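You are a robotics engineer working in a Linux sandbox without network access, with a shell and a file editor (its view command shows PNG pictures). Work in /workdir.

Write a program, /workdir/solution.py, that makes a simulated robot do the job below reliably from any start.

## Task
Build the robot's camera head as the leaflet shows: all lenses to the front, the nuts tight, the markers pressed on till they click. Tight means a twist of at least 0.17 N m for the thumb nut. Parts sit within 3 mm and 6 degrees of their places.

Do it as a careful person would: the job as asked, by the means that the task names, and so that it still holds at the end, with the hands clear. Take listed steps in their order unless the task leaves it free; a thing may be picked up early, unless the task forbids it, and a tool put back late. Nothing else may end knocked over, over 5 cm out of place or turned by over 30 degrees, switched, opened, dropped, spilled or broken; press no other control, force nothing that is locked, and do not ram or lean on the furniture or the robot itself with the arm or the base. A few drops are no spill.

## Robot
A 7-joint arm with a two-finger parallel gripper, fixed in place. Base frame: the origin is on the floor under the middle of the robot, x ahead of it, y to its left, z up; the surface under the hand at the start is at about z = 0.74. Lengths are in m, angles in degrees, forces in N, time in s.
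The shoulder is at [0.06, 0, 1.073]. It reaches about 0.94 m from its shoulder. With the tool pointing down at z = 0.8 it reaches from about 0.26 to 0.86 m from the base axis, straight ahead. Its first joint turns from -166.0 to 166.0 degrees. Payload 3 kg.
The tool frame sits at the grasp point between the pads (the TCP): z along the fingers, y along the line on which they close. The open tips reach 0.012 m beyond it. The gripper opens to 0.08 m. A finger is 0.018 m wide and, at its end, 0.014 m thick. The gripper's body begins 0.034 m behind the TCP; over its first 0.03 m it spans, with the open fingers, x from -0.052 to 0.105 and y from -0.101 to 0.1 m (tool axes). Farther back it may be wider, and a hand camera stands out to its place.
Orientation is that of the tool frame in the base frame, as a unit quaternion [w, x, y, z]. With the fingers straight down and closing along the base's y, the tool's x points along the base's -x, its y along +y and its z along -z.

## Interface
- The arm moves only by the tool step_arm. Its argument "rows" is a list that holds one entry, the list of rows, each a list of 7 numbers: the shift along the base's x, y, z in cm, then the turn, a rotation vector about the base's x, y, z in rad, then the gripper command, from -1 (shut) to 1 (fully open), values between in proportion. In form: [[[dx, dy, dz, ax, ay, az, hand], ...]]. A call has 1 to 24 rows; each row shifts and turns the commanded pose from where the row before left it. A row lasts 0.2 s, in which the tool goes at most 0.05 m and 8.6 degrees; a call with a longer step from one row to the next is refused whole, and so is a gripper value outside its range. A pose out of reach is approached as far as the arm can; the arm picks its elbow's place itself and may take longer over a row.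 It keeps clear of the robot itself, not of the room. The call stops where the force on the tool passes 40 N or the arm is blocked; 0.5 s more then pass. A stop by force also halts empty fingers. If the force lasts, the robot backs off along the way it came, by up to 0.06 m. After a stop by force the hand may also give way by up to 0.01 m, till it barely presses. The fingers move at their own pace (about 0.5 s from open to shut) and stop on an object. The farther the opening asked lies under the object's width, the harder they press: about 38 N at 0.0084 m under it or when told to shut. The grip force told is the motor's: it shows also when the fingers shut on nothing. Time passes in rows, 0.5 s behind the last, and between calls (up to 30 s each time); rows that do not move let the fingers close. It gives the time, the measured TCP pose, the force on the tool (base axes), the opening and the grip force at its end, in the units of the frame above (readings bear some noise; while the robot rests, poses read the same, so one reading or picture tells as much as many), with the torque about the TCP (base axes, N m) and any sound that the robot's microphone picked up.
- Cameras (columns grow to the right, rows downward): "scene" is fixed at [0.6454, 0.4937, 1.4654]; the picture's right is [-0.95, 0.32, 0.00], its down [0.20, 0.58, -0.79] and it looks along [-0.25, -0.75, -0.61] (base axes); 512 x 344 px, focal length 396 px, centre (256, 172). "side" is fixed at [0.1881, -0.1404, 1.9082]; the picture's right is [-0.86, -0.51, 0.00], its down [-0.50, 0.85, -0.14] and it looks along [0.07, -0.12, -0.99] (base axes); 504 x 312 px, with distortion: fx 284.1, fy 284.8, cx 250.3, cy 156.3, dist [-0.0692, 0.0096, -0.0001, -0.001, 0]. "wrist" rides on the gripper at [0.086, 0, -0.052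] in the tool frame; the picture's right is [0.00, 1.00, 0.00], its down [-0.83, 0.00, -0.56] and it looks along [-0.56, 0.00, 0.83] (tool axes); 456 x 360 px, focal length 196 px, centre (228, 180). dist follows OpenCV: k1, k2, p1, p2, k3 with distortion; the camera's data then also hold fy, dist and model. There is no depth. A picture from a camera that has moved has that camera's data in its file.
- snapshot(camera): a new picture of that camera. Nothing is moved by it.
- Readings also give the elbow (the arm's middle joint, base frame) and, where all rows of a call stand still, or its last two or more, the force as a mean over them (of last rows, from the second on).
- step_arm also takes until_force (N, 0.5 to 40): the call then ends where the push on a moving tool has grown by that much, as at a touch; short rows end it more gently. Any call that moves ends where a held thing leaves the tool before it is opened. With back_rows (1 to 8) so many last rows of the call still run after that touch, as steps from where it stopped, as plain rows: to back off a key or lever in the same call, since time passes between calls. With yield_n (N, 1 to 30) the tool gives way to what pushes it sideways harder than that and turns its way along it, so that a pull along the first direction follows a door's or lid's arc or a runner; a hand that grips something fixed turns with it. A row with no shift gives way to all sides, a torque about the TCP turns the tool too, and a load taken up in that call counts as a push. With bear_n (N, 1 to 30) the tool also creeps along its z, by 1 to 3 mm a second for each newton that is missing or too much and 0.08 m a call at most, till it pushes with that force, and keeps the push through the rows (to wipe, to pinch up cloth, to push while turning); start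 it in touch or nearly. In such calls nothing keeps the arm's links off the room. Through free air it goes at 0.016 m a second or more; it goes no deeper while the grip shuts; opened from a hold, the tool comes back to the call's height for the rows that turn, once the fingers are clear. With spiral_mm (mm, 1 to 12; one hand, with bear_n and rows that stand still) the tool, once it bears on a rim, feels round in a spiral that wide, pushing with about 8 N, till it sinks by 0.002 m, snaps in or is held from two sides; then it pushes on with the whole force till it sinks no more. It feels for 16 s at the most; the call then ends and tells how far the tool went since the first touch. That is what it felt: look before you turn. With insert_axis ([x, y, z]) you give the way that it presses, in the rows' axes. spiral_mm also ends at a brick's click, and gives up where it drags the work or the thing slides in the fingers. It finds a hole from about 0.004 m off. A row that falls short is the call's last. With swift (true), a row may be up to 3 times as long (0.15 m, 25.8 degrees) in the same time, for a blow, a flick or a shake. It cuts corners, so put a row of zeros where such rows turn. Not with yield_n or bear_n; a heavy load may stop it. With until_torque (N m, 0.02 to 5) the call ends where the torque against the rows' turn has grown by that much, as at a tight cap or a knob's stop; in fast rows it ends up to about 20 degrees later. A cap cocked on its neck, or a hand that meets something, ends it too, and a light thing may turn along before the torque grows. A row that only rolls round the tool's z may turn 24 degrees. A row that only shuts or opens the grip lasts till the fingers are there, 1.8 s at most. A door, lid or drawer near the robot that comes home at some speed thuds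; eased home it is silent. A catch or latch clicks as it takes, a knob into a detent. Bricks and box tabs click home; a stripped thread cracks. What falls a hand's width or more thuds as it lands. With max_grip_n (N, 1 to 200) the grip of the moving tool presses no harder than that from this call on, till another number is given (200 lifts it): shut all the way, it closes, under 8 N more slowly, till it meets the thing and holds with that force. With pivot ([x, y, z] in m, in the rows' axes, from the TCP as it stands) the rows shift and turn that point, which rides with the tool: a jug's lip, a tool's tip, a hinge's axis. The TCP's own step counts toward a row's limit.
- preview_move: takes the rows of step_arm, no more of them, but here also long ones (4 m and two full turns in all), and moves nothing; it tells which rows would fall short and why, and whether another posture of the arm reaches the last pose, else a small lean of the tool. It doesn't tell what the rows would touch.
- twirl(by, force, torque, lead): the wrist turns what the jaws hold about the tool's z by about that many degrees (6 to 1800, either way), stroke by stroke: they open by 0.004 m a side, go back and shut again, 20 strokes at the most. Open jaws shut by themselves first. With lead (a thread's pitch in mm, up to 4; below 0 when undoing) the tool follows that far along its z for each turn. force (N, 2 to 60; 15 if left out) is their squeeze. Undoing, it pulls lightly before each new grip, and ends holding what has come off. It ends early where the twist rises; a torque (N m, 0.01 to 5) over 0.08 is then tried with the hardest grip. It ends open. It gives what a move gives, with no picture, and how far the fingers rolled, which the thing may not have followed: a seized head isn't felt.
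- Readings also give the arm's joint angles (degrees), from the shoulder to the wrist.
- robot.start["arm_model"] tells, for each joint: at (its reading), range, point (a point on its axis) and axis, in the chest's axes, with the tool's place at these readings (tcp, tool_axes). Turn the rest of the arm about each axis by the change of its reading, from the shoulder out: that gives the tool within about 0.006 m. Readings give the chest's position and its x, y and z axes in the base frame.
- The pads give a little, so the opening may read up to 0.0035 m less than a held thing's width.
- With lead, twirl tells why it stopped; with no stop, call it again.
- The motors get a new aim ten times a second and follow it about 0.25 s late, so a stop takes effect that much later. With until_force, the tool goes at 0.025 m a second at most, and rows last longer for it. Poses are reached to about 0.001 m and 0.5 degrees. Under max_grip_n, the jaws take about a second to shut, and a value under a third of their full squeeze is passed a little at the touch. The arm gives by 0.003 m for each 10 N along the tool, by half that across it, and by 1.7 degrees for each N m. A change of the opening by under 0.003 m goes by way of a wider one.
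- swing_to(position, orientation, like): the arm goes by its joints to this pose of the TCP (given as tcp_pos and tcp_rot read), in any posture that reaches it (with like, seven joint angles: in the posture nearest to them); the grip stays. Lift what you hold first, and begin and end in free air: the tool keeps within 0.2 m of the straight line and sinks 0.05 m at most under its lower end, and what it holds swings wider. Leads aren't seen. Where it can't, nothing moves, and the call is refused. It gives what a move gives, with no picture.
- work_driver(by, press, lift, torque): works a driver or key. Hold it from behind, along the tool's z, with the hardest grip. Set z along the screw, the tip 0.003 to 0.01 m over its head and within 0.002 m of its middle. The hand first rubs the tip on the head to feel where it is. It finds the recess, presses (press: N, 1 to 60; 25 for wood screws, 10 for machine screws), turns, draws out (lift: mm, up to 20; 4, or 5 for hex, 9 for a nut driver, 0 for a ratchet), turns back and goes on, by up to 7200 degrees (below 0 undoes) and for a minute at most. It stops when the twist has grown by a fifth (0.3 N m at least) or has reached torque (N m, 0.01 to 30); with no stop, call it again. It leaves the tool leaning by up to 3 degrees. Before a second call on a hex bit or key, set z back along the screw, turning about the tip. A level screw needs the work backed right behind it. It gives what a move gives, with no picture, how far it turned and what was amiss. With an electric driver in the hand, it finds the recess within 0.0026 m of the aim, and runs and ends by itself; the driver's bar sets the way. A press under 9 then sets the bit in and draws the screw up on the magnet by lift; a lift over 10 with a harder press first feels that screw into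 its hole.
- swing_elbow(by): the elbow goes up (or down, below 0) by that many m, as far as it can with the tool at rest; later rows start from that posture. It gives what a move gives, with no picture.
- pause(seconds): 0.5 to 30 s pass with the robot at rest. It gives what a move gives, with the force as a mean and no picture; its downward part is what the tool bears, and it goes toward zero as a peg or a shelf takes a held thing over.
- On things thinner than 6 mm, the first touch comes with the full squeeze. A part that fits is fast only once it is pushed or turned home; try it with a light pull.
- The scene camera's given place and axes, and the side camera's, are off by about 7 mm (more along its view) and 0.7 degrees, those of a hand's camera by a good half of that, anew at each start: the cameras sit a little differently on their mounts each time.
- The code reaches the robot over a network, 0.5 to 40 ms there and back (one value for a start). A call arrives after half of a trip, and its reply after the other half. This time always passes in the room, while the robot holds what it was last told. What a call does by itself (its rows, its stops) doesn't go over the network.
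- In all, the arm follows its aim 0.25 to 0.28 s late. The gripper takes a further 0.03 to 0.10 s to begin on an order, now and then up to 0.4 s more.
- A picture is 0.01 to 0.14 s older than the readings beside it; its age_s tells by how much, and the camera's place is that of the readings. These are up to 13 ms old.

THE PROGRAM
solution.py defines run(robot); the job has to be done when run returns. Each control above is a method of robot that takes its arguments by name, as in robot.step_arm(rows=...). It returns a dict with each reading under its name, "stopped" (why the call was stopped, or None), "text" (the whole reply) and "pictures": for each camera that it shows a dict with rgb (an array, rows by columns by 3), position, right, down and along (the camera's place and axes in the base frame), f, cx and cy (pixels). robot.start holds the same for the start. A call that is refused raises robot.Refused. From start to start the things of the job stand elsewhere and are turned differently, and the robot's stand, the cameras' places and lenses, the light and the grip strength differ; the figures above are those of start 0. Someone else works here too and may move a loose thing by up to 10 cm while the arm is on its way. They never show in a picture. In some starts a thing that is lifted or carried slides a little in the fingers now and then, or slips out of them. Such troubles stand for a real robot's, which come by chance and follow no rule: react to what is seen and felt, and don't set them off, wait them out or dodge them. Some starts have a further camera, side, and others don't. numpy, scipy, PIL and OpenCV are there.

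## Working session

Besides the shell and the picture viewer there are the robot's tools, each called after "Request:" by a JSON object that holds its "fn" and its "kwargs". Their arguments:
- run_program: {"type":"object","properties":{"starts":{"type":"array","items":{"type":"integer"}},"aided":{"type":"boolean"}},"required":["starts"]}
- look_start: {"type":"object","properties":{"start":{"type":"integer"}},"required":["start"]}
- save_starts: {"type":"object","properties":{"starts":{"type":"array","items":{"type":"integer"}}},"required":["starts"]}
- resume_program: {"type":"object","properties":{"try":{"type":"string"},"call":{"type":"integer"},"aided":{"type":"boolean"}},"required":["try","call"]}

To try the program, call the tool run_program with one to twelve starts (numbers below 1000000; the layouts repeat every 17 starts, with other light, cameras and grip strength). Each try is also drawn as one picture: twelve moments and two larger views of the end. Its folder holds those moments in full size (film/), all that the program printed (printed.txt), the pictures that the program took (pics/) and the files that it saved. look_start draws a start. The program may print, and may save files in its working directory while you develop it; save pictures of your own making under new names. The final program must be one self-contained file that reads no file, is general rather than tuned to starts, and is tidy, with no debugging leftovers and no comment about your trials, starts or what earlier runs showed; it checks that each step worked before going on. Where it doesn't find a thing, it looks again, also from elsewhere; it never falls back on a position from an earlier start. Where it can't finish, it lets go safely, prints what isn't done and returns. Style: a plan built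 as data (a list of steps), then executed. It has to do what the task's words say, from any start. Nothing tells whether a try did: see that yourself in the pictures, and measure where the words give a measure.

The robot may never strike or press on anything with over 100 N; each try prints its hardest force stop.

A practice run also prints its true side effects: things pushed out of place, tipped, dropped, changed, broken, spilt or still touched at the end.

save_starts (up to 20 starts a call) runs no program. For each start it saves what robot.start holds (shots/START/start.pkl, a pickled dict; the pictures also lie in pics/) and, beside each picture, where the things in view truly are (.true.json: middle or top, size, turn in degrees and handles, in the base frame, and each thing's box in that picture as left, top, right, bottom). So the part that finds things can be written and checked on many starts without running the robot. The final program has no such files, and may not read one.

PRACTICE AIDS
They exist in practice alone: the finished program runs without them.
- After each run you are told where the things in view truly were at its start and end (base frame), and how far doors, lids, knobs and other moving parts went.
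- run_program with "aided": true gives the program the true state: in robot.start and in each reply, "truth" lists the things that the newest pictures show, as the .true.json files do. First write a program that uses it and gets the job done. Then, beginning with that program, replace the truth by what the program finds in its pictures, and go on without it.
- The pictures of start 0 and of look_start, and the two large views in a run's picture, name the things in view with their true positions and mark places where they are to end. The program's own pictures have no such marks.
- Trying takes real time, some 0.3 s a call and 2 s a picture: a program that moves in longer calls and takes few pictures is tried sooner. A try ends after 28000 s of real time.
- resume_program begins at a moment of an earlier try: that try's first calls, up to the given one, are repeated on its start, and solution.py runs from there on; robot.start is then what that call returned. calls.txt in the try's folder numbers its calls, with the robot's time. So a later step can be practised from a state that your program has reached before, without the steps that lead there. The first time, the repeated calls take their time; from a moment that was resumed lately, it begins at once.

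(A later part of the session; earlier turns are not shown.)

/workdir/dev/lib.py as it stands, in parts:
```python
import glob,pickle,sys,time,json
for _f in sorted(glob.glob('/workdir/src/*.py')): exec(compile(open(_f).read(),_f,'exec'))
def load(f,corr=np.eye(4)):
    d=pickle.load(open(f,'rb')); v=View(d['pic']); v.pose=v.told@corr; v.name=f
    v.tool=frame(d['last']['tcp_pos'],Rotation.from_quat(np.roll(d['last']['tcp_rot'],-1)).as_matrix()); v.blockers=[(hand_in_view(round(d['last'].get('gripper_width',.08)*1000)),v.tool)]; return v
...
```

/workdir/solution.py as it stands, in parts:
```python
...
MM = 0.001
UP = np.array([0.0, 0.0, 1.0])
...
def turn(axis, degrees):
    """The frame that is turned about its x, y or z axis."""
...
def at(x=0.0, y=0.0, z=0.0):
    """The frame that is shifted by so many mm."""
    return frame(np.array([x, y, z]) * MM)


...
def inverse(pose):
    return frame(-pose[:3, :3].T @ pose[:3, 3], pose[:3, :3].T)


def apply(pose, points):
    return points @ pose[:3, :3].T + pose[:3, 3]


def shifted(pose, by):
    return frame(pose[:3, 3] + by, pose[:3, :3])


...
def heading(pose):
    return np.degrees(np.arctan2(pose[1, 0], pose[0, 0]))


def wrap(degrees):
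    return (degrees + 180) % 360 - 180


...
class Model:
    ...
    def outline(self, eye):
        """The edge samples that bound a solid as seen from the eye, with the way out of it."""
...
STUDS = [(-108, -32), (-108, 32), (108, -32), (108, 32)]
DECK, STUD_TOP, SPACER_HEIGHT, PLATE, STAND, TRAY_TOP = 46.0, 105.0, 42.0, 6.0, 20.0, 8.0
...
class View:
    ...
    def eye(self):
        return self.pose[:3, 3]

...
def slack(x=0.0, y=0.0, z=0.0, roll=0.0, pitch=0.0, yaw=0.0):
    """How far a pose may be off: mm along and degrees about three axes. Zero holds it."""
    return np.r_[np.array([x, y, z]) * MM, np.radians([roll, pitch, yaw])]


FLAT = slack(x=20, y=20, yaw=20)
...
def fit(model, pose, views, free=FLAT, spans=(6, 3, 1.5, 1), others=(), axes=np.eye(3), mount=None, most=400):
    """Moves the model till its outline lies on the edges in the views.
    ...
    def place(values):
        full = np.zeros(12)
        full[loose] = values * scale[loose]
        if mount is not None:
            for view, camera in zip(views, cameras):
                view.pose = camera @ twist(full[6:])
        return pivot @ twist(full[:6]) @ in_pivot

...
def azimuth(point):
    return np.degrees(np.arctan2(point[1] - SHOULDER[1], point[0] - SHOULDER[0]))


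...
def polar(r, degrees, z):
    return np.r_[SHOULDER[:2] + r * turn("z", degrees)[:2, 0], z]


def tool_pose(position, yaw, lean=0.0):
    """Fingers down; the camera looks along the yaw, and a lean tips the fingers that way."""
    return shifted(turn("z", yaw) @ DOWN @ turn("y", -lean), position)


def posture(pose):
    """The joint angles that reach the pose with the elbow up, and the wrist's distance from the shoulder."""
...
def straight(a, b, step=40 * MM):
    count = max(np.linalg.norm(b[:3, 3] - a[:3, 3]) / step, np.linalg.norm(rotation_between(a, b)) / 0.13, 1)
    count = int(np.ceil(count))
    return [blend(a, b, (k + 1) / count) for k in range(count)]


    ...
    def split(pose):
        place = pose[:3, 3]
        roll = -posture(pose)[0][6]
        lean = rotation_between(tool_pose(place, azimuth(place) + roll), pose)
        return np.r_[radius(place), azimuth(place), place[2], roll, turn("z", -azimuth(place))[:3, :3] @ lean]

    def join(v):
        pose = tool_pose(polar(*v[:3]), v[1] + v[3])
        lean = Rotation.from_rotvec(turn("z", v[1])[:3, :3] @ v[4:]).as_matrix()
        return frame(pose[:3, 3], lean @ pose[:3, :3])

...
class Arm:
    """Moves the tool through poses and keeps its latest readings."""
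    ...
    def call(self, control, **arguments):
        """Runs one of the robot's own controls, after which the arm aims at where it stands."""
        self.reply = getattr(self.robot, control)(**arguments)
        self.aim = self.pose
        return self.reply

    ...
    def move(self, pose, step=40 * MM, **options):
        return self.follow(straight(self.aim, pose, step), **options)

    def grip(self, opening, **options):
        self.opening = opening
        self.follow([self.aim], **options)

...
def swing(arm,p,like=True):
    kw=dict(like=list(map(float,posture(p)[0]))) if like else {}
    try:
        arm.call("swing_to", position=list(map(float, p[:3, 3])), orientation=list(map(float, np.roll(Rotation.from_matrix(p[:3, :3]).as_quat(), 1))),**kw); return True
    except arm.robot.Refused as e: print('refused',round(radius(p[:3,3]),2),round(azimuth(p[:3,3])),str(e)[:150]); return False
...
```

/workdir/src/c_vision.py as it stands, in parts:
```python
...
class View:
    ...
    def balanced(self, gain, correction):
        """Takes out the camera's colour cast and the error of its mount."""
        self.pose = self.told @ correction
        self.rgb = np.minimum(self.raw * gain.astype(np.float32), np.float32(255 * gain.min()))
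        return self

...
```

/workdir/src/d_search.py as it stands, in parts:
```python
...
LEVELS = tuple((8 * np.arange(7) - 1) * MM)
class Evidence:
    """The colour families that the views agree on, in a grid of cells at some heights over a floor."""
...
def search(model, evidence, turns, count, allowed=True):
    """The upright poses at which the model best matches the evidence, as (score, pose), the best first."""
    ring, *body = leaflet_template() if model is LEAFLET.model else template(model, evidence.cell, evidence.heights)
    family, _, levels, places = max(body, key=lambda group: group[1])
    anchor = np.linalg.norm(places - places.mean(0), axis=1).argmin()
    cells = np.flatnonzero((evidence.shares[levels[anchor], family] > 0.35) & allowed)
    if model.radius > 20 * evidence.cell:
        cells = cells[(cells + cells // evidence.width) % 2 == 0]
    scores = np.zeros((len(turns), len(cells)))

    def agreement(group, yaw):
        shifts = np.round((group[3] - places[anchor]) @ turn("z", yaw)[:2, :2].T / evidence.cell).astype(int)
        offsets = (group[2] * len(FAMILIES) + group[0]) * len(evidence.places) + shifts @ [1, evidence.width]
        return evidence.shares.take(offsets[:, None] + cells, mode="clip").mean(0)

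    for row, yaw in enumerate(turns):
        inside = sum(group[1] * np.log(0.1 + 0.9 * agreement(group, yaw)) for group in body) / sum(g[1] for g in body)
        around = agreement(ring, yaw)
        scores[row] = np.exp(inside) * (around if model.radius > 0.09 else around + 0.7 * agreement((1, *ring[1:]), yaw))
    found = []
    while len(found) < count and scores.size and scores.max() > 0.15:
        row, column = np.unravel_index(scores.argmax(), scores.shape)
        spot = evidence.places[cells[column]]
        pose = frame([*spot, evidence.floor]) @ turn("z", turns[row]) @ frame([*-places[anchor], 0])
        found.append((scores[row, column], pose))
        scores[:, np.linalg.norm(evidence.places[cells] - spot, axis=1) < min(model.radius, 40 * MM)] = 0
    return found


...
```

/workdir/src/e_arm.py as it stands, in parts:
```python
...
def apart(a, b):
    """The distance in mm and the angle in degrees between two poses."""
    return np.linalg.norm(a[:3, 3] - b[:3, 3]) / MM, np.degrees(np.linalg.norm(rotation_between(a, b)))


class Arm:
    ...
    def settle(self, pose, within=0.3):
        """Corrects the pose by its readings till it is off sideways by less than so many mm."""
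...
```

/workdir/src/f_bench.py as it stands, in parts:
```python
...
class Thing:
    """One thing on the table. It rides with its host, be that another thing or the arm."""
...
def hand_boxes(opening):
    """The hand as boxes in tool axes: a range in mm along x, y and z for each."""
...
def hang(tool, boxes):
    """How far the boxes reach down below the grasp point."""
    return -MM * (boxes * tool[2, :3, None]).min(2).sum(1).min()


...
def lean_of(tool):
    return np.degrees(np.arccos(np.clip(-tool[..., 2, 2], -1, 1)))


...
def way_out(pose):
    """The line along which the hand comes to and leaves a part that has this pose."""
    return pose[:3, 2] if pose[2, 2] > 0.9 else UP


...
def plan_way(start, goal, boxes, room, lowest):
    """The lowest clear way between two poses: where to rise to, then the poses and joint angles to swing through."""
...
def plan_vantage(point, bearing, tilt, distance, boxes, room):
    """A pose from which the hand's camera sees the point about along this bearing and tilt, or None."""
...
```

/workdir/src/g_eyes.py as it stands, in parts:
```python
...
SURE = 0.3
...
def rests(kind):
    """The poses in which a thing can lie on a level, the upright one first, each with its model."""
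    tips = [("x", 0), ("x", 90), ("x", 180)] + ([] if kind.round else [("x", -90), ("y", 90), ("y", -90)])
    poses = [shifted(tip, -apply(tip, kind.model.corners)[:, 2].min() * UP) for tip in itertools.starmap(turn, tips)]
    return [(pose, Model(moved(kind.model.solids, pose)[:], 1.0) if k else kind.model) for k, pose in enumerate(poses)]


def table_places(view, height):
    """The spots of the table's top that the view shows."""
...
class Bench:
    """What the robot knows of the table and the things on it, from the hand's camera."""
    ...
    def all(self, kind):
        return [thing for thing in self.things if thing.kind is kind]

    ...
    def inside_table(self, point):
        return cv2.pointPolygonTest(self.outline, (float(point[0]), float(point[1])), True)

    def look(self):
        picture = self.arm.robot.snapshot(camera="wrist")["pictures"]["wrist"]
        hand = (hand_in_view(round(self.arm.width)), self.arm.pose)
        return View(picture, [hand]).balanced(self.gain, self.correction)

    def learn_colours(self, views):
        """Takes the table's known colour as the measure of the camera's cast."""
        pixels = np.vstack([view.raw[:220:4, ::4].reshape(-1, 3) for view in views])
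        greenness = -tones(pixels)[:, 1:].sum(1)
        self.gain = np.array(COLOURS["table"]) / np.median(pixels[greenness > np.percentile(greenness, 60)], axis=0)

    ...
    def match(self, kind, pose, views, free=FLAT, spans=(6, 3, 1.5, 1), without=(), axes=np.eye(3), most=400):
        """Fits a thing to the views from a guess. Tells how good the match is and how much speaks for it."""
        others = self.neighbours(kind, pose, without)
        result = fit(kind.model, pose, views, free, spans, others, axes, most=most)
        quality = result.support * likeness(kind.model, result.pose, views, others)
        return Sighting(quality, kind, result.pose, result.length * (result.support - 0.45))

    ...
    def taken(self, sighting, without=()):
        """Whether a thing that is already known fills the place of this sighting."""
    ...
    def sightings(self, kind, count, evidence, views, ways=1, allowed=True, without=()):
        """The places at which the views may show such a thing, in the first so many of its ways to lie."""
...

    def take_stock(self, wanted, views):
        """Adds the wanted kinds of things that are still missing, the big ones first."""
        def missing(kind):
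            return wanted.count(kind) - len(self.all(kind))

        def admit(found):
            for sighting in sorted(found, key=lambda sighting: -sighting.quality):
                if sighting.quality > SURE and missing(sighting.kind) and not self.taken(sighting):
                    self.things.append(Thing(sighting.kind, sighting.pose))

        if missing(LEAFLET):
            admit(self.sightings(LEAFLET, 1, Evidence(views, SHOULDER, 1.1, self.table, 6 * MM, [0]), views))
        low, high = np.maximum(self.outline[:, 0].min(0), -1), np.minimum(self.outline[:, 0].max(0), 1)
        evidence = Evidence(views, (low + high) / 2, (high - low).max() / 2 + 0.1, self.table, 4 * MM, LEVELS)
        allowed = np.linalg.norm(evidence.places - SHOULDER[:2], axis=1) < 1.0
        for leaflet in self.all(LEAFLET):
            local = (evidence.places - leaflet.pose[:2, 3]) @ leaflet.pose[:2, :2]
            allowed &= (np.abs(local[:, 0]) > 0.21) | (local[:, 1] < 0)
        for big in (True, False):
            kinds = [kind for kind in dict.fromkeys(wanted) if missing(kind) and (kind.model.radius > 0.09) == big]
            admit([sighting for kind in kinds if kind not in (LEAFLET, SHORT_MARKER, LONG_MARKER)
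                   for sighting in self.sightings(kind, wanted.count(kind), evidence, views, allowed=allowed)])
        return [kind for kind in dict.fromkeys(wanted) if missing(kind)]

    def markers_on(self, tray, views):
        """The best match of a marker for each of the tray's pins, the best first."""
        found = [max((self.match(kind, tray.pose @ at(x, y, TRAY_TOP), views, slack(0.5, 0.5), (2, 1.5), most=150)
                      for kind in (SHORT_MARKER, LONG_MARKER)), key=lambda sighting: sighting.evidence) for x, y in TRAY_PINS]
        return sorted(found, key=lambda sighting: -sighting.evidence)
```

View /tmp/m3.png

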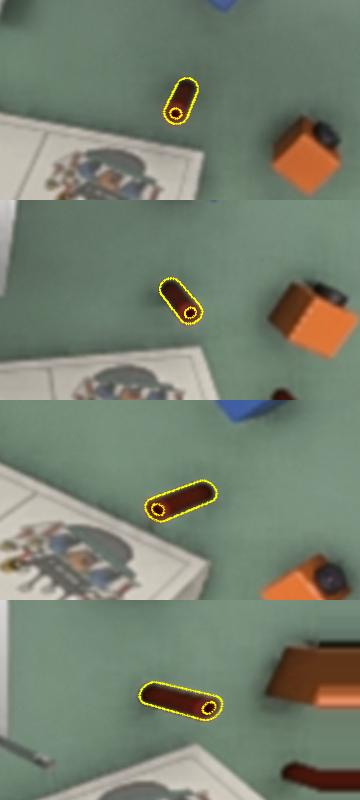

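```bash
cd /workdir && sed -i 's/> 0.35) & allowed)/> 0.2) \& allowed)/; s/scores.max() > 0.15:/scores.max() > 0.1:/' src/d_search.py && cat > src/h_job.py <<'EOF'


# ---------------------------------------------------------------- the work

class Mishap(Exception):
    """Something did not go as planned."""


class Worker:
    """Finds, takes and fits the parts."""

    def __init__(self, robot):
        self.arm = Arm(robot)
        self.bench = Bench(self.arm)
        self.held = self.hold = None

    # ---- getting about

    def boxes(self):
        """The hand and what it holds."""
        boxes = hand_boxes(max(self.arm.width, self.arm.opening))
        if self.held:
            corners = apply(self.held.local, self.held.kind.model.corners) / MM
            boxes = np.vstack([boxes, [np.c_[corners.min(0), corners.max(0)]]])
        return boxes

    def glide(self, goal):
        """Goes straight to a pose near the work, feeling for anything in the way."""
        if not self.arm.move(goal, until_force=8):
            raise Mishap("the hand met something on its way")

    def travel(self, goal):
        """Goes to a pose: straight if that is short and clear, else up, over everything and down."""
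        arm, room, boxes = self.arm, self.bench.room(), self.boxes()
        need = min(room.gap(arm.pose, boxes), room.gap(goal, boxes)) - 2
        near = np.linalg.norm((goal - arm.pose)[:2, 3]) < 40 * MM and apart(goal, arm.pose)[1] < 12
        if not (near and all(room.gap(pose, boxes) >= need for pose in straight(arm.pose, goal, 10 * MM))):
            tallest = max(apply(thing.pose, thing.kind.model.corners)[:, 2].max()
                          for thing in self.bench.things if thing.kind is not LEAFLET and thing is not self.held)
            way = plan_way(arm.pose, goal, boxes, room, tallest + 16 * MM + max(hang(arm.pose, boxes), hang(goal, boxes)))
            if way is None:
                raise Mishap("there is no clear way")
            top, swings = way
            if apart(arm.pose, top)[0] > 2 and not arm.move(top, 15 * MM):
                raise Mishap("the hand was stopped as it rose")
            if not all(arm.swing(pose, joints) for pose, joints in swings):
                raise Mishap("the arm could not swing there")
        if max(apart(arm.pose, goal)) > 2:
            self.glide(goal)

    def view_of(self, point, bearing=None, tilt=15, distance=150):
        """Goes where the camera sees the point well and takes a picture."""
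        bearing = azimuth(point) if bearing is None else bearing
        vantage = plan_vantage(point, bearing, tilt, distance, self.boxes(), self.bench.room())
        if vantage is None:
            raise Mishap("there is no place to look from")
        self.travel(vantage)
        return self.bench.look()

    # ---- getting to know the table

    def sweep(self, rings, z):
        """Pictures of the table from high arcs round the robot, above all that stands on it."""
        inside = [a for a in range(-160, 161, 2) if self.bench.inside_table(polar(0.62, a, 0)) > 0.12] or [-90, 90]
        bearings = np.linspace(inside[0], inside[-1], 2 + (inside[-1] - inside[0]) // 22)
        views = []
        for ring in rings:
            here = azimuth(self.arm.pose[:3, 3])
            for bearing in bearings[::1 if abs(here - bearings[0]) < abs(here - bearings[-1]) else -1]:
                pose = tool_pose(polar(ring, bearing, z), bearing, -15)
                joints = posture(pose)[0]
                if joints is not None and self.arm.swing(pose, joints):
                    views.append(self.bench.look())
        spots = [table_places(view, self.bench.table) for view in views]
        self.bench.outline = cv2.convexHull(np.vstack([self.bench.outline[:, 0], *spots]))
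        return views

    def calibrate(self, base):
        """Looks at the base from all round to learn how the camera sits on the hand. Returns the views if it worked."""
        bench, bearing = self.bench, azimuth(base.middle)
        views = [self.view_of(base.middle, bearing + aside, tilt, 200)
                 for aside, tilt in ((-60, 48), (0, -8), (60, 22), (120, 48), (180, 22), (240, -8))]
        results = []
        for alike in BASE.lookalikes:
            results.append(fit(BASE.model, base.pose @ alike, [view.balanced(bench.gain, np.eye(4)) for view in views],
                               slack(20, 20, 10, yaw=10), (10, 7, 5, 3, 2, 1.5, 1, 1), mount=slack(4, 4, 4, 0.6, 0.6, 0.6)))
        best = max(results, key=lambda result: result.support)
        if best.support < 0.55:
            return []
        bench.correction, bench.table = best.correction, best.pose[2, 3]
        base.put(best.pose)
        return views

    def survey(self, wanted):
        """Finds all that the plan needs, looking again from elsewhere for what is missing."""
        bench, views, calibrated = self.bench, [], False
        for rings, z in (((0.36, 0.62), 1.05), ((0.5, 0.3), 1.1), ((0.7, 0.42), 1.07)):
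            views += self.sweep(rings, z)
            bench.learn_colours(views)
            if not calibrated:
                bench.things = []
                bench.take_stock([LEAFLET, BASE], [view.balanced(bench.gain, np.eye(4)) for view in views], 0.15)
                close = self.calibrate(bench.all(BASE)[0]) if bench.all(BASE) and bench.all(LEAFLET) else []
                if not close:
                    continue
                views, calibrated, bench.things = views + close, True, bench.all(BASE)
            missing = bench.take_stock(wanted, [view.balanced(bench.gain, bench.correction) for view in views])
            if not missing:
                return self.sort_out()
        raise Mishap("not found: " + ", ".join(kind.name for kind in (missing if calibrated else [BASE])))

    def sort_out(self):
        """Tells the top plate from its stand, and the markers on their tray."""
        bench = self.bench
        both, tray = bench.all(PLATE_ON_STAND)[0], bench.all(TRAY)[0]
        bench.things.remove(both)
        bench.things += [Thing(STAND, both.pose), Thing(TOP_PLATE, both.pose @ at(z=RAILS))]
        views = []
        for aside in (0, 50, -50, 180):
            views.append(self.view_of(tray.middle, azimuth(tray.middle) + aside, 35, 210))
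            self.follow(tray, views[-1])
            found = bench.markers_on(tray, views[-2:])[:4]
            if found[-1].quality > SURE and sum(sighting.kind is LONG_MARKER for sighting in found) == 2:
                bench.things += [Thing(sighting.kind, sighting.pose, tray) for sighting in found]
                return
        raise Mishap("the markers are not on their tray")

    # ---- following the things

    def follow(self, thing, view):
        """Finds the thing anew in the view, or near where it was. Tells whether it was still about in its place."""
        bench, kind, before = self.bench, thing.kind, thing.pose
        riders = [other for other in bench.things if other.host is thing]
        sighting = bench.match(kind, before, [view], spans=(8, 4, 2, 1.5, 1), without=[thing])
        if sighting.quality < GOOD:
            evidence = Evidence([view], thing.middle, 0.14 + kind.model.radius, bench.table, 4 * MM, LEVELS)
            found = bench.sightings(kind, 1, evidence, [view], without=[thing, *riders])
            found = [other for other in found if not bench.taken(other, [thing, *riders])]
            sighting = max([sighting, *found], key=lambda other: other.quality)
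        if sighting.quality < SURE:
            raise Mishap(f"the {kind.name} is not to be seen")
        root = thing.host if thing.seated else thing
        root.put(sighting.pose @ inverse(before) @ root.pose, root.host)
        return apart(sighting.pose, before)[0] < 4

    def find_front(self, thing):
        """Looks at a part from its sides till it is clear which of them is the front."""
        views = []
        for aside in (0, 180, 90, -90):
            bearing = heading(thing.pose) + 90
            bearing += aside + 180 * (abs(wrap(bearing - azimuth(thing.middle))) > 90)
            views.append(self.view_of(thing.middle, bearing, 40 if thing.kind is SENSOR else 15, 110 + 600 * thing.kind.model.radius))
            if not self.follow(thing, views[-1]):
                views = views[-1:]
            found = sorted((self.bench.match(thing.kind, thing.pose @ alike, views, without=[thing])
                            for alike in thing.kind.lookalikes), key=lambda sighting: -sighting.evidence)
            thing.put(found[0].pose)
            if found[0].evidence > found[1].evidence + 15:
                return
        raise Mishap(f"the front of the {thing.kind.name} can't be made out")

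    # ---- taking and setting down

    def pick(self, thing, goals):
        """Takes the thing in a grasp that suits one of the goals. Returns the tool's pose at that goal."""
        arm, bench = self.arm, self.bench
        for _ in range(3):
            if len(thing.kind.lookalikes) > 1:
                self.find_front(thing)
            route = plan_route(thing, goals, bench.room(thing))
            if route is None:
                raise Mishap(f"there is no way to grip the {thing.kind.name}")
            grasp, arm.opening = inverse(thing.pose) @ route.pick, route.opening
            if all(self.hover_over(thing, grasp, height) for height in (HOVER,)):
                break
        else:
            raise Mishap(f"the {thing.kind.name} does not stay where it is")
        tool = thing.pose @ grasp
        arm.move(shifted(tool, 25 * MM * way_out(thing.pose)))
        self.glide(tool)
        arm.settle(tool, 0.5)
        arm.grip(0)
        if abs(arm.width + 1 - route.grasp.width) > 4:
            arm.grip(route.opening)
            raise Mishap(f"the fingers missed the {thing.kind.name}")
        view = bench.look()
        standing = bench.match(thing.kind, thing.pose, [view], spans=(6, 3, 1.5, 1), without=[thing]).pose
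        self.held = thing
        thing.put(standing, arm)
        self.hold = inverse(self.in_hand(view).pose) @ standing
        arm.move(shifted(arm.pose, HOVER * MM * way_out(standing)), 10 * MM)
        return route.place @ inverse(route.grasp.tool)

    def hover_over(self, thing, grasp, height):
        self.travel(shifted(thing.pose @ grasp, height * MM * way_out(thing.pose)))
        if abs(self.arm.width - self.arm.opening) > 2:
            self.arm.grip(self.arm.opening)
        return self.follow(thing, self.bench.look())

    def in_hand(self, view):
        thing = self.held
        return self.bench.match(thing.kind, thing.pose, [view], slack(3, 0.5, 3, 0.5, 6, 1), (6, 3, 1.5, 1), [thing],
                                self.arm.pose[:3, :3])

    def check_hold(self, view):
        """Finds out how the held part sits in the fingers now."""
        if self.arm.width < 8:
            raise Mishap(f"the {self.held.kind.name} slipped out")
        now = self.in_hand(view).pose @ self.hold
        if max(apart(now, self.held.pose)) > 1.2:
            self.held.put(now, self.arm)

    def let_go(self, pose, host=None):
        """Opens the fingers and draws them back from the part, which is then taken to have this pose."""
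        thing, self.held = self.held, None
        line = way_out(thing.pose)
        thing.put(pose, host)
        self.arm.grip(self.arm.width + 1 + RELEASE)
        self.arm.move(shifted(self.arm.aim, HOVER * MM * line), 6 * MM)

    def lower(self, goal, force, beyond=1.5):
        """Lowers the held part till it bears on something. Tells how many mm it stays above the goal."""
        tool = goal @ inverse(self.held.local)
        self.arm.move(shifted(tool, -beyond * MM * UP), 1.2 * MM, until_force=force)
        return (self.held.pose - goal)[2, 3] / MM

    def line_up(self, step, host, goal):
        """Brings the held part just over its place. Returns the goal as it lies now."""
        arm, relative = self.arm, inverse(host.pose) @ goal
        for _ in range(4):
            entry = shifted(host.pose @ relative, (step.entry + 2) * MM * UP)
            tool = entry @ inverse(self.held.local)
            self.travel(shifted(tool, 20 * MM * way_out(entry)) @ at(y=step.aside))
            view = self.bench.look()
            self.check_hold(view)
            if self.follow(host, view):
                break
        entry = shifted(host.pose @ relative, (step.entry + 2) * MM * UP)
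        tool = entry @ inverse(self.held.local)
        if step.aside:
            arm.move(shifted(tool, 20 * MM * UP))
        self.glide(tool)
        arm.settle(tool, 0.25)
        return host.pose @ relative

    # ---- the ways to fit a part

    def set_in(self, goal):
        short = self.lower(goal, 4)
        return short < 1.5

    def screw_on(self, goal):
        self.lower(goal, 3)
        for _ in range(6):
            reply = self.arm.call("twirl", by=1800, force=15, torque=0.25, lead=1.0)
            if "twist" in reply["text"]:
                break
        return True

    def press_on(self, goal):
        short = self.lower(goal, 25, 10)
        return short < 1.5

    def fit_part(self, step):
        bench = self.bench
        host = bench.all(step.host)[0]
        loose = [thing for thing in bench.all(step.kind) if not thing.seated]
        goals = [(host.pose @ step.seat @ step.tilt, 0)]
        routes = [plan_route(thing, goals, bench.room(thing)) for thing in loose]
        thing = loose[int(np.argmin([route.cost if route else np.inf for route in routes]))]
        goal = self.pick(thing, goals)
        for _ in range(3):
            goal = self.line_up(step, host, goal)
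            if getattr(self, step.way)(goal):
                break
            self.arm.move(shifted(self.arm.pose, (step.entry + 5) * MM * UP), 5 * MM)
        else:
            raise Mishap(f"the {thing.kind.name} would not go in")
        self.let_go(goal @ inverse(step.tilt), bench.all(BASE)[0])
        thing.seated = True
        self.follow(host, bench.look())


# ---------------------------------------------------------------- the plan

GOOD = 0.5
Step = namedtuple("Step", "name kind host seat entry way tilt aside", defaults=("set_in", np.eye(4), 0))
RIM, PIN = 4.7, 10.0
CORNERS = list(zip(("front left", "back left", "front right", "back right"), STUDS))
PLAN = [
    Step("left blue camera", BLUE_CAMERA, BASE, at(-62, -16, DECK), RIM),
    Step("orange camera", ORANGE_CAMERA, BASE, at(0, -16, DECK), RIM),
    Step("right blue camera", BLUE_CAMERA, BASE, at(62, -16, DECK), RIM),
    Step("circuit board", BOARD, BASE, at(0, 28, DECK), PIN),
    *[Step(f"{name} spacer", SPACER, BASE, at(x, y, DECK), STUD_TOP - DECK) for name, (x, y) in CORNERS],
    Step("top plate", TOP_PLATE, BASE, at(z=DECK + SPACER_HEIGHT), STUD_TOP - DECK - SPACER_HEIGHT, aside=70),
    *[Step(f"{name} thumb nut", NUT, TOP_PLATE, at(x, y, PLATE), STUD_TOP - DECK - SPACER_HEIGHT - PLATE, "screw_on")
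      for name, (x, y) in CORNERS],
    Step("left short marker", SHORT_MARKER, TOP_PLATE, at(-18, 18, PLATE), PIN, "press_on"),
    Step("right short marker", SHORT_MARKER, TOP_PLATE, at(54, 18, PLATE), PIN, "press_on"),
    Step("left long marker", LONG_MARKER, TOP_PLATE, at(-54, 18, PLATE), PIN, "press_on"),
    Step("right long marker", LONG_MARKER, TOP_PLATE, at(18, 18, PLATE), PIN, "press_on"),
    # The sensor goes in tipped forward on its front edge, so that the hand passes the long markers.
    Step("depth sensor", SENSOR, TOP_PLATE, at(0, -11, PLATE), RIM, tilt=at(y=-11.5) @ turn("x", 17) @ at(y=12)),
    Step("left lamp", LAMP, TOP_PLATE, at(-84, 0, PLATE), RIM),
    Step("right lamp", LAMP, TOP_PLATE, at(84, 0, PLATE), RIM),
]


def run(robot):
    worker = Worker(robot)
    parts = [step.kind for step in PLAN if step.kind not in (TOP_PLATE, SHORT_MARKER, LONG_MARKER)]
    worker.survey([LEAFLET, BASE, TRAY, PLATE_ON_STAND, *parts])
    for step in PLAN:
        worker.fit_part(step)
        print("done:", step.name)
EOF
python - <<'EOF'
s=open('/workdir/src/g_eyes.py').read()
s=s.replace("def take_stock(self, wanted, views):","def take_stock(self, wanted, views, least=SURE):").replace("if sighting.quality > SURE and missing","if sighting.quality > least and missing")
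s=s.replace("kind not in (LEAFLET, SHORT_MARKER, LONG_MARKER)","kind is not LEAFLET").replace("rest)[:]","rest)").replace("pose)[:], 1.0)","pose), 1.0)")
open('/workdir/src/g_eyes.py','w').write(s)
EOF
cat > dev/trace.py <<'EOF'


# ---- DEV TRACE
import pickle as _pk, time as _time, traceback as _tb, base64 as _b64, zlib as _zl
_KINDS={k:v for k,v in globals().items() if isinstance(v,Kind)}; _KN={id(v):k for k,v in _KINDS.items()}
_S={'looks':0,'calls':0,'w':None}
def _ps(p):
    r=Rotation.from_matrix(p[:3,:3]).as_euler('xyz',degrees=True); return '[%.1f %.1f %.1f|%.1f %.1f %.1f]'%(*(p[:3,3]*1e3),*r)
def _log(*a): print('%4d %6.1f'%(_S['calls'],_S['w'].arm.reply['clock']),*a,flush=True)
def _state(w):
    b=w.bench
    return dict(things=[(_KN[id(t.kind)],t.pose,'arm' if t.host is w.arm else b.things.index(t.host) if t.host in b.things else None,t.seated) for t in b.things],
        table=b.table,gain=b.gain,correction=b.correction,outline=b.outline,tool=w.arm.pose,width=w.arm.width,calls=_S['calls'],opening=w.arm.opening)
def _restore(w,s):
    b=w.bench; b.table,b.gain,b.correction,b.outline=s['table'],s['gain'],s['correction'],s['outline']
    b.things=[Thing(_KINDS[k],p) for k,p,_,_ in s['things']]
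    for t,(k,p,h,se) in zip(b.things,s['things']):
        t.seated=se
        if h is not None: t.put(p,w.arm if h=='arm' else b.things[h])
    w.arm.opening=s['opening']
def _wrap(cls,name,after=None,before=None):
    f=getattr(cls,name)
    def g(self,*a,**k):
        c=before(self,*a,**k) if before else None
        r=f(self,*a,**k)
        if after: after(self,r,c,*a,**k)
        return r
    setattr(cls,name,g)
def _after_call(arm,r,c,control,**k):
    _S['calls']+=1
    t=r['text']; extra=[l for l in t.split('\n') if not l.startswith(('clock','tcp_','ft_force','torque','gripper_','joint angles','elbow','chest','truth'))]
    odd=r.get('stopped') or control!='step_arm' and control!='swing_to' or 'sound' in t.lower() or 'click' in t or 'thud' in t
    if odd: _log('  CALL',control,{a:b for a,b in k.items() if a!='rows'},'|',' '.join(extra)[:330],'F',r['ft_force'],'T',r['torque'],'z %.1f w %.1f'%(arm.pose[2,3]*1e3,arm.width))
_wrap(Arm,'call',_after_call)
def _after_look(b,v,c):
    _S['calls']+=1; _S['looks']+=1; v.number=_S['looks']
    _pk.dump(_state(_S['w']),open('look_%03d.pkl'%_S['looks'],'wb'))
_wrap(Bench,'look',_after_look)
_wrap(Arm,'settle',lambda a,r,c,pose,*x:_log('  settle',np.round((a.pose-pose)[:3,3]*1e3,2),'%.2fdeg'%apart(a.pose,pose)[1],'n',_S['calls']-c,np.round(a.joints).astype(int).tolist()),lambda *a:_S['calls'])
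_wrap(Arm,'swing',lambda a,r,c,pose,j:None if r and abs(a.joints-j).max()<8 else _log('  SWING',r,_ps(pose),np.round(j),np.round(a.joints)))
_m=Bench.match
def _match(self,kind,pose,views,free=FLAT,spans=(6,3,1.5,1),without=(),axes=np.eye(3),most=400):
    r=_m(self,kind,pose,views,free,spans,without,axes,most)
    if most==400: _log('  match',kind.name,[v.number for v in views],'q %.2f e %.0f'%(r.quality,r.evidence),'d',_ps(inverse(pose)@r.pose),'' if axes is np.eye(3) else '')
    return r
Bench.match=_match
_p=plan_route
def plan_route(thing,goals,room):
    t=_time.time(); r=_p(thing,goals,room)
    if r is None or _time.time()-t>2: _log('  route',thing.kind.name,r and round(r.cost),'%.1fs'%(_time.time()-t))
    _S['route']=r; return r
_wrap(Worker,'pick',lambda w,r,c,thing,*a,**k:_log('  picked',thing.kind.name,'cost %.0f lean %.0f w %.1f'%(_S['route'].cost,lean_of(_S['route'].pick),w.arm.width),'local',_ps(thing.local),'hold',_ps(w.hold)))
_wrap(Worker,'lower',lambda w,r,c,*a,**k:_log('  lower short %.2f'%r,'F',w.arm.reply['ft_force'],'off',_ps(inverse(a[0])@w.held.pose)))
_wrap(Worker,'survey',lambda w,r,c,*a:(_log('SURVEY table %.2f'%(w.bench.table*1e3),'corr',_ps(w.bench.correction)),[print('      ',t.kind.name,_ps(t.pose)) for t in w.bench.things]))
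def _before_step(w,step):
    k=[s.name for s in PLAN].index(step.name); _pk.dump(_state(w),open('step_%02d.pkl'%k,'wb')); _log('STEP',k,step.name)
_wrap(Worker,'fit_part',None,_before_step)
_wrap(Worker,'__init__',lambda w,r,c,robot:_S.update(w=w))
_mi=Mishap.__init__
def _mishap(self,*a): _log('MISHAP',*a); Exception.__init__(self,*a)
Mishap.__init__=_mishap
_run=run
def run(robot):
    try: _run(robot)
    except Exception: _tb.print_exc(file=__import__('sys').stdout)
EOF
cat > dev/build.py <<'EOF'
"""build.py final | dev [stop_step] | resume RUN STEP [stop_step] [extra.py]"""
import sys,glob,pickle,base64,zlib
src=''.join(open(f).read() for f in sorted(glob.glob('/workdir/src/*.py')))
a=sys.argv[1:]
extra=''.join(open(x).read() for x in a if x.endswith('.py')); a=[x for x in a if not x.endswith('.py')]
if a[0]!='final':
    src+=open('/workdir/dev/trace.py').read()
    if a[0]=='dev' and len(a)>1: src+='\n_sv=Worker.survey\n_all=list(PLAN)\n_fp=Worker.fit_part\ndef _f(w,step):\n    if [s.name for s in PLAN].index(step.name)>=%d: raise KeyError("stop")\n    _fp(w,step)\nWorker.fit_part=_f\n'%int(a[1])
    if a[0]=='resume':
        s=pickle.load(open('/workdir/runs/%s/step_%02d.pkl'%(a[1],int(a[2])),'rb')); stop=int(a[3]) if len(a)>3 else 99
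        src+='''
_ST=_pk.loads(_zl.decompress(_b64.b64decode(%r)))
def _bi(b,arm): b.arm=arm
Bench.__init__=_bi
def _sv(w,*a): _restore(w,_ST); _S['calls']=_ST['calls']
Worker.survey=_sv
_fp=Worker.fit_part
def _f(w,step):
    k=[s.name for s in PLAN].index(step.name)
    if k>=%d: _before_step(w,step); raise KeyError("stop")
    if k>=%d: _fp(w,step)
Worker.fit_part=_f
'''%(base64.b64encode(zlib.compress(pickle.dumps(s))).decode(),stop,int(a[2]))
        print('resume at call',s['calls'])
    src+=extra
open('/workdir/solution.py','w').write(src); compile(src,'solution.py','exec'); print(len(src.split('\n')),'lines')
EOF
python dev/build.py dev 9
```

```text
1565 lines
```

Request:
{"fn": "run_program", "kwargs": {"starts": [1], "aided": true}}

```text
start 1: the program ran to its end; ended at 128 s after 106 calls; force stops 0; side effects: ch heat is still touched; picture: runs/012_start1/film.png
truly, at the start (base frame, m): head base middle [0.534, 0.01, 0.793], turned 168.0 degrees; blue camera middle [0.565, 0.148, 0.756], turned -64.0 degrees; blue camera middle [0.53, 0.245, 0.756], turned -69.0 degrees; orange camera middle [0.625, 0.322, 0.757], turned 42.0 degrees; circuit board middle [0.333, 0.206, 0.751], turned 119.0 degrees; spacer middle [0.348, 0.313, 0.761], turned 132.0 degrees; spacer middle [0.499, 0.357, 0.761], turned 164.0 degrees; spacer middle [0.509, 0.143, 0.761], turned 87.0 degrees; spacer middle [0.674, 0.162, 0.761], turned -146.0 degrees; top plate middle [0.613, -0.293, 0.768], turned -107.0 degrees; depth sensor middle [0.569, -0.497, 0.753], turned -24.0 degrees; yellow lamp middle [0.384, -0.352, 0.755], turned -176.0 degrees; yellow lamp middle [0.365, -0.432, 0.755], turned -112.0 degrees; thumb nut middle [0.427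, -0.127, 0.747], turned 124.0 degrees; thumb nut middle [0.417, -0.215, 0.747], turned -80.0 degrees; thumb nut middle [0.421, -0.292, 0.747], turned -75.0 degrees
truly, at the end (base frame, m): head base middle [0.534, 0.01, 0.793], turned 168.0 degrees; blue camera middle [0.565, 0.148, 0.756], turned -64.0 degrees; blue camera middle [0.599, 0.023, 0.802], turned 168.0 degrees; orange camera middle [0.537, 0.027, 0.818], turned 168.0 degrees; circuit board middle [0.333, 0.206, 0.751], turned 119.0 degrees; spacer middle [0.348, 0.313, 0.761], turned 132.0 degrees; spacer middle [0.499, 0.357, 0.761], turned 164.0 degrees; spacer middle [0.509, 0.143, 0.761], turned 87.0 degrees; spacer middle [0.674, 0.162, 0.761], turned -146.0 degrees; top plate middle [0.613, -0.293, 0.768], turned -107.0 degrees; depth sensor middle [0.569, -0.497, 0.753], turned -24.0 degrees; yellow lamp middle [0.384, -0.352, 0.755], turned -176.0 degrees; yellow lamp middle [0.365, -0.432, 0.755], turned -112.0 degrees; thumb nut middle [0.427, -0.127, 0.747], turned 124.0 degrees; thumb nut middle [0.417, -0.215, 0.747], turned -80.0 degrees; thumb nut middle [0.421, -0.292, 0.747], turned -75.0 degrees
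.3 90.2] hold [0.0 0.3 0.9|-2.0 0.1 0.2]
  83  105.9   match orange camera [27] q 0.59 e 137 d [0.5 -0.5 -1.0|1.3 -0.2 -0.3] 
  83  105.9   match base [27] q 0.81 e 212 d [0.0 -0.7 0.0|0.0 0.0 0.1] 
  84  107.3   settle [ 0.19  0.09 -0.7 ] 0.12deg n 0 [2, 16, 1, 141, -1, 23, -75]
  85  109.2   CALL step_arm {'until_force': 4} | joints allow a turn about the tool's z of: [240.0, -180.0] stopped in row 7: the force on the tool changed by as much as was asked; the commanded pose now lies on the row's line, as far along as the tool got F [0.1, 2.5, -1.2] T [0.08, -0.02, -0.04] z 818.5 w 35.4
  85  109.2   lower short 2.60 F [0.1, 2.5, -1.2] off [-0.5 -0.9 2.6|-0.0 0.0 0.1]
  88  111.2   match orange camera [28] q 0.61 e 135 d [0.4 0.2 -1.0|1.4 -0.2 -0.3] 
  88  111.2   match base [28] q 0.82 e 215 d [0.1 0.4 0.0|0.0 0.0 -0.0] 
  94  116.5   settle [ 0.39  0.38 -0.  ] 0.16deg n 5 [2, 16, 1, 141, -1, 23, -75]
  95  118.4   CALL step_arm {'until_force': 4} | joints allow a turn about the tool's z of: [240.0, -180.0] stopped in row 7: the force on the tool changed by as much as was asked; the commanded pose now lies on the row's line, as far along as the tool got F [0.3, 1.0, -0.3] T [0.02, 0.0, -0.04] z 818.4 w 35.4
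  95  118.4   lower short 2.50 F [0.3, 1.0, -0.3] off [-0.7 -1.3 2.5|0.0 -0.1 0.1]
  98  120.4   match orange camera [29] q 0.56 e 138 d [0.1 -0.1 -1.1|1.2 -0.3 0.0] 
  98  120.4   match base [29] q 0.81 e 210 d [-0.1 -0.0 0.0|0.0 0.0 -0.0] 
 104  125.6   settle [ 0.38 -0.63  0.5 ] 0.27deg n 5 [1, 16, 2, 141, 0, 23, -75]
 105  126.8   CALL step_arm {'until_force': 4} | joints allow a turn about the tool's z of: [240.0, -180.0] stopped in row 3: the force on the tool changed by as much as was asked; the commanded pose now lies on the row's line, as far along as the tool got F [-0.5, -0.3, -1.1] T [0.0, 0.01, 0.01] z 821.0 w 35.4
 105  126.8   lower short 5.10 F [-0.5, -0.3, -1.1] off [-0.3 0.4 5.1|-0.2 -0.0 -0.2]
 106  127.8 MISHAP the orange camera would not go in
Traceback (most recent call last):
  File "solution.py", line 1555, in run
    try: _run(robot)
         ~~~~^^^^^^^
  File "solution.py", line 1490, in run
    worker.fit_part(step)
    ~~~~~~~~~~~~~~~^^^^^^
  File "solution.py", line 1563, in _f
    _fp(w,step)
    ~~~^^^^^^^^
  File "solution.py", line 1516, in g
    r=f(self,*a,**k)
  File "solution.py", line 1453, in fit_part
    raise Mishap(f"the {thing.kind.name} would not go in")
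<run_path>.Mishap: the orange camera would not go in
```

```bash
cd /workdir && cut -c1-260 runs/012_start1/printed.txt | head -90; wc -l src/*
```

```text
  41   49.6   match tray [19] q 0.87 e 243 d [0.1 1.3 0.0|0.0 0.0 -0.3] 
  41   49.6 SURVEY table 740.61 corr [2.7 -0.4 1.7|0.1 0.2 0.4]
       base [533.8 10.0 740.6|0.0 0.0 167.9]
       leaflet [747.2 -21.2 741.6|0.0 0.0 -99.5]
       tray [429.3 229.8 740.6|0.0 0.0 89.9]
       thumb nut [426.3 -126.4 740.6|0.0 0.0 1.3]
       spacer [509.1 142.6 740.6|0.0 0.0 -4.0]
       depth sensor [568.9 -496.2 740.6|0.0 0.0 -23.8]
       thumb nut [416.7 -214.3 740.6|0.0 0.0 -1.0]
       thumb nut [492.8 -349.6 740.6|0.0 0.0 -1.6]
       thumb nut [420.6 -290.7 740.6|0.0 0.0 2.1]
       blue camera [575.8 153.4 740.6|0.0 0.0 -63.7]
       blue camera [540.0 249.0 740.6|0.0 0.0 -69.4]
       lamp [384.0 -352.5 740.6|0.0 0.0 -176.5]
       orange camera [622.7 326.2 740.6|0.0 0.0 41.0]
       lamp [366.4 -431.6 740.6|0.0 0.0 -113.3]
       spacer [347.7 313.2 740.6|0.0 0.0 -4.9]
       circuit board [333.1 205.8 740.6|0.0 0.0 118.5]
       spacer [499.4 357.2 740.6|0.0 0.0 3.9]
       spacer [674.9 161.9 740.6|0.0 0.0 -0.5]
       stand [612.4 -292.8 740.6|0.0 0.0 -106.8]
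       top plate [612.4 -292.8 760.6|0.0 0.0 -106.8]
       long marker [406.1 252.7 748.6|0.0 0.0 89.9]
       short marker [406.1 206.8 748.6|0.0 0.0 89.9]
       short marker [406.1 160.8 748.6|0.0 0.0 89.9]
       long marker [406.1 298.7 748.6|0.0 0.0 89.9]
  41   49.6 STEP 0 left blue camera
  45   57.0   match blue camera [20] q 0.81 e 148 d [-0.1 -0.3 0.0|0.0 0.0 0.0] 
  52   63.0   settle [-0.4   0.42  0.39] 0.03deg n 5 [27, 30, 0, 129, 0, 20, -83]
  54   64.5   match blue camera [21] q 0.76 e 164 d [-0.4 -0.4 0.0|0.0 0.0 -0.2] 
  54   64.5   match blue camera [21] q 0.81 e 191 d [-0.8 0.1 -0.6|0.1 0.7 -0.3] 
  55   65.9   picked blue camera cost 7 lean 0 w 55.8 local [0.2 -10.9 25.3|180.0 0.0 0.2] hold [0.8 -0.1 0.6|-0.1 -0.7 0.3]
  59   73.1   match blue camera [22] q 0.77 e 172 d [-0.2 0.4 0.1|0.3 -0.7 -0.4] 
  59   73.1   match base [22] q 0.75 e 357 d [-0.1 0.1 0.0|0.0 0.0 -0.1] 
  62   76.1   settle [ 0.06 -0.21 -0.18] 0.19deg n 2 [3, 24, -1, 130, 0, 25, 14]
  63   78.2   CALL step_arm {'until_force': 4} | joints allow a turn about the tool's z of: [140.0, -260.0] stopped in row 7: the force on the tool changed by as much as was asked; the commanded pose now lies on the row's line, as far along as the tool got F [
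  63   78.2   lower short 0.91 F [0.0, -0.2, 1.2] off [0.2 0.5 0.9|-0.0 0.1 0.0]
  66   81.2   match base [23] q 0.76 e 369 d [-0.1 0.3 0.0|0.0 0.0 -0.1] 
done: left blue camera
  66   81.2 STEP 1 orange camera
  70   87.2   match orange camera [24] q 0.76 e 106 d [-0.9 -0.6 0.0|0.0 0.0 1.3] 
  70   87.2   match orange camera [24] q 0.76 e 107 d [0.0 -0.0 0.0|0.0 0.0 0.0] 
  70   87.2   match orange camera [24] q 0.39 e 2 d [-1.3 -0.6 0.0|0.0 0.0 -0.7] 
  70   87.2   match orange camera [24] q 0.43 e 31 d [-0.2 0.8 0.0|0.0 0.0 0.1] 
  70   87.2   match orange camera [24] q 0.38 e -1 d [1.3 0.6 0.0|0.0 0.0 -0.8] 
  74   92.7   match orange camera [25] q 0.64 e 67 d [0.1 -1.2 0.0|0.0 0.0 0.0] 
  76   95.0   settle [-0.06  0.14  0.39] 0.17deg n 0 [30, 43, 0, 102, 0, 34, 78]
  78   96.0   match orange camera [26] q 0.53 e 71 d [-0.7 -0.9 0.0|0.0 0.0 -0.2] 
  78   96.0   match orange camera [26] q 0.72 e 133 d [-0.0 -0.2 -0.9|2.0 -0.0 -0.2] 
  79   97.4   picked orange camera cost 3 lean 0 w 35.4 local [-0.6 -0.7 29.3|-180.0 -0.3 90.2] hold [0.0 0.3 0.9|-2.0 0.1 0.2]
  83  105.9   match orange camera [27] q 0.59 e 137 d [0.5 -0.5 -1.0|1.3 -0.2 -0.3] 
  83  105.9   match base [27] q 0.81 e 212 d [0.0 -0.7 0.0|0.0 0.0 0.1] 
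  84  107.3   settle [ 0.19  0.09 -0.7 ] 0.12deg n 0 [2, 16, 1, 141, -1, 23, -75]
  85  109.2   CALL step_arm {'until_force': 4} | joints allow a turn about the tool's z of: [240.0, -180.0] stopped in row 7: the force on the tool changed by as much as was asked; the commanded pose now lies on the row's line, as far along as the tool got F [
  85  109.2   lower short 2.60 F [0.1, 2.5, -1.2] off [-0.5 -0.9 2.6|-0.0 0.0 0.1]
  88  111.2   match orange camera [28] q 0.61 e 135 d [0.4 0.2 -1.0|1.4 -0.2 -0.3] 
  88  111.2   match base [28] q 0.82 e 215 d [0.1 0.4 0.0|0.0 0.0 -0.0] 
  94  116.5   settle [ 0.39  0.38 -0.  ] 0.16deg n 5 [2, 16, 1, 141, -1, 23, -75]
  95  118.4   CALL step_arm {'until_force': 4} | joints allow a turn about the tool's z of: [240.0, -180.0] stopped in row 7: the force on the tool changed by as much as was asked; the commanded pose now lies on the row's line, as far along as the tool got F [
  95  118.4   lower short 2.50 F [0.3, 1.0, -0.3] off [-0.7 -1.3 2.5|0.0 -0.1 0.1]
  98  120.4   match orange camera [29] q 0.56 e 138 d [0.1 -0.1 -1.1|1.2 -0.3 0.0] 
  98  120.4   match base [29] q 0.81 e 210 d [-0.1 -0.0 0.0|0.0 0.0 -0.0] 
 104  125.6   settle [ 0.38 -0.63  0.5 ] 0.27deg n 5 [1, 16, 2, 141, 0, 23, -75]
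 105  126.8   CALL step_arm {'until_force': 4} | joints allow a turn about the tool's z of: [240.0, -180.0] stopped in row 3: the force on the tool changed by as much as was asked; the commanded pose now lies on the row's line, as far along as the tool got F [
 105  126.8   lower short 5.10 F [-0.5, -0.3, -1.1] off [-0.3 0.4 5.1|-0.2 -0.0 -0.2]
 106  127.8 MISHAP the orange camera would not go in
Traceback (most recent call last):
  File "solution.py", line 1555, in run
    try: _run(robot)
         ~~~~^^^^^^^
  File "solution.py", line 1490, in run
    worker.fit_part(step)
    ~~~~~~~~~~~~~~~^^^^^^
  File "solution.py", line 1563, in _f
    _fp(w,step)
    ~~~^^^^^^^^
  File "solution.py", line 1516, in g
    r=f(self,*a,**k)
  File "solution.py", line 1453, in fit_part
    raise Mishap(f"the {thing.kind.name} would not go in")
<run_path>.Mishap: the orange camera would not go in
  183 src/a_geometry.py
  162 src/b_parts.py
  224 src/c_vision.py
  125 src/d_search.py
  159 src/e_arm.py
  184 src/f_bench.py
  138 src/g_eyes.py
  316 src/h_job.py
 1491 total
```

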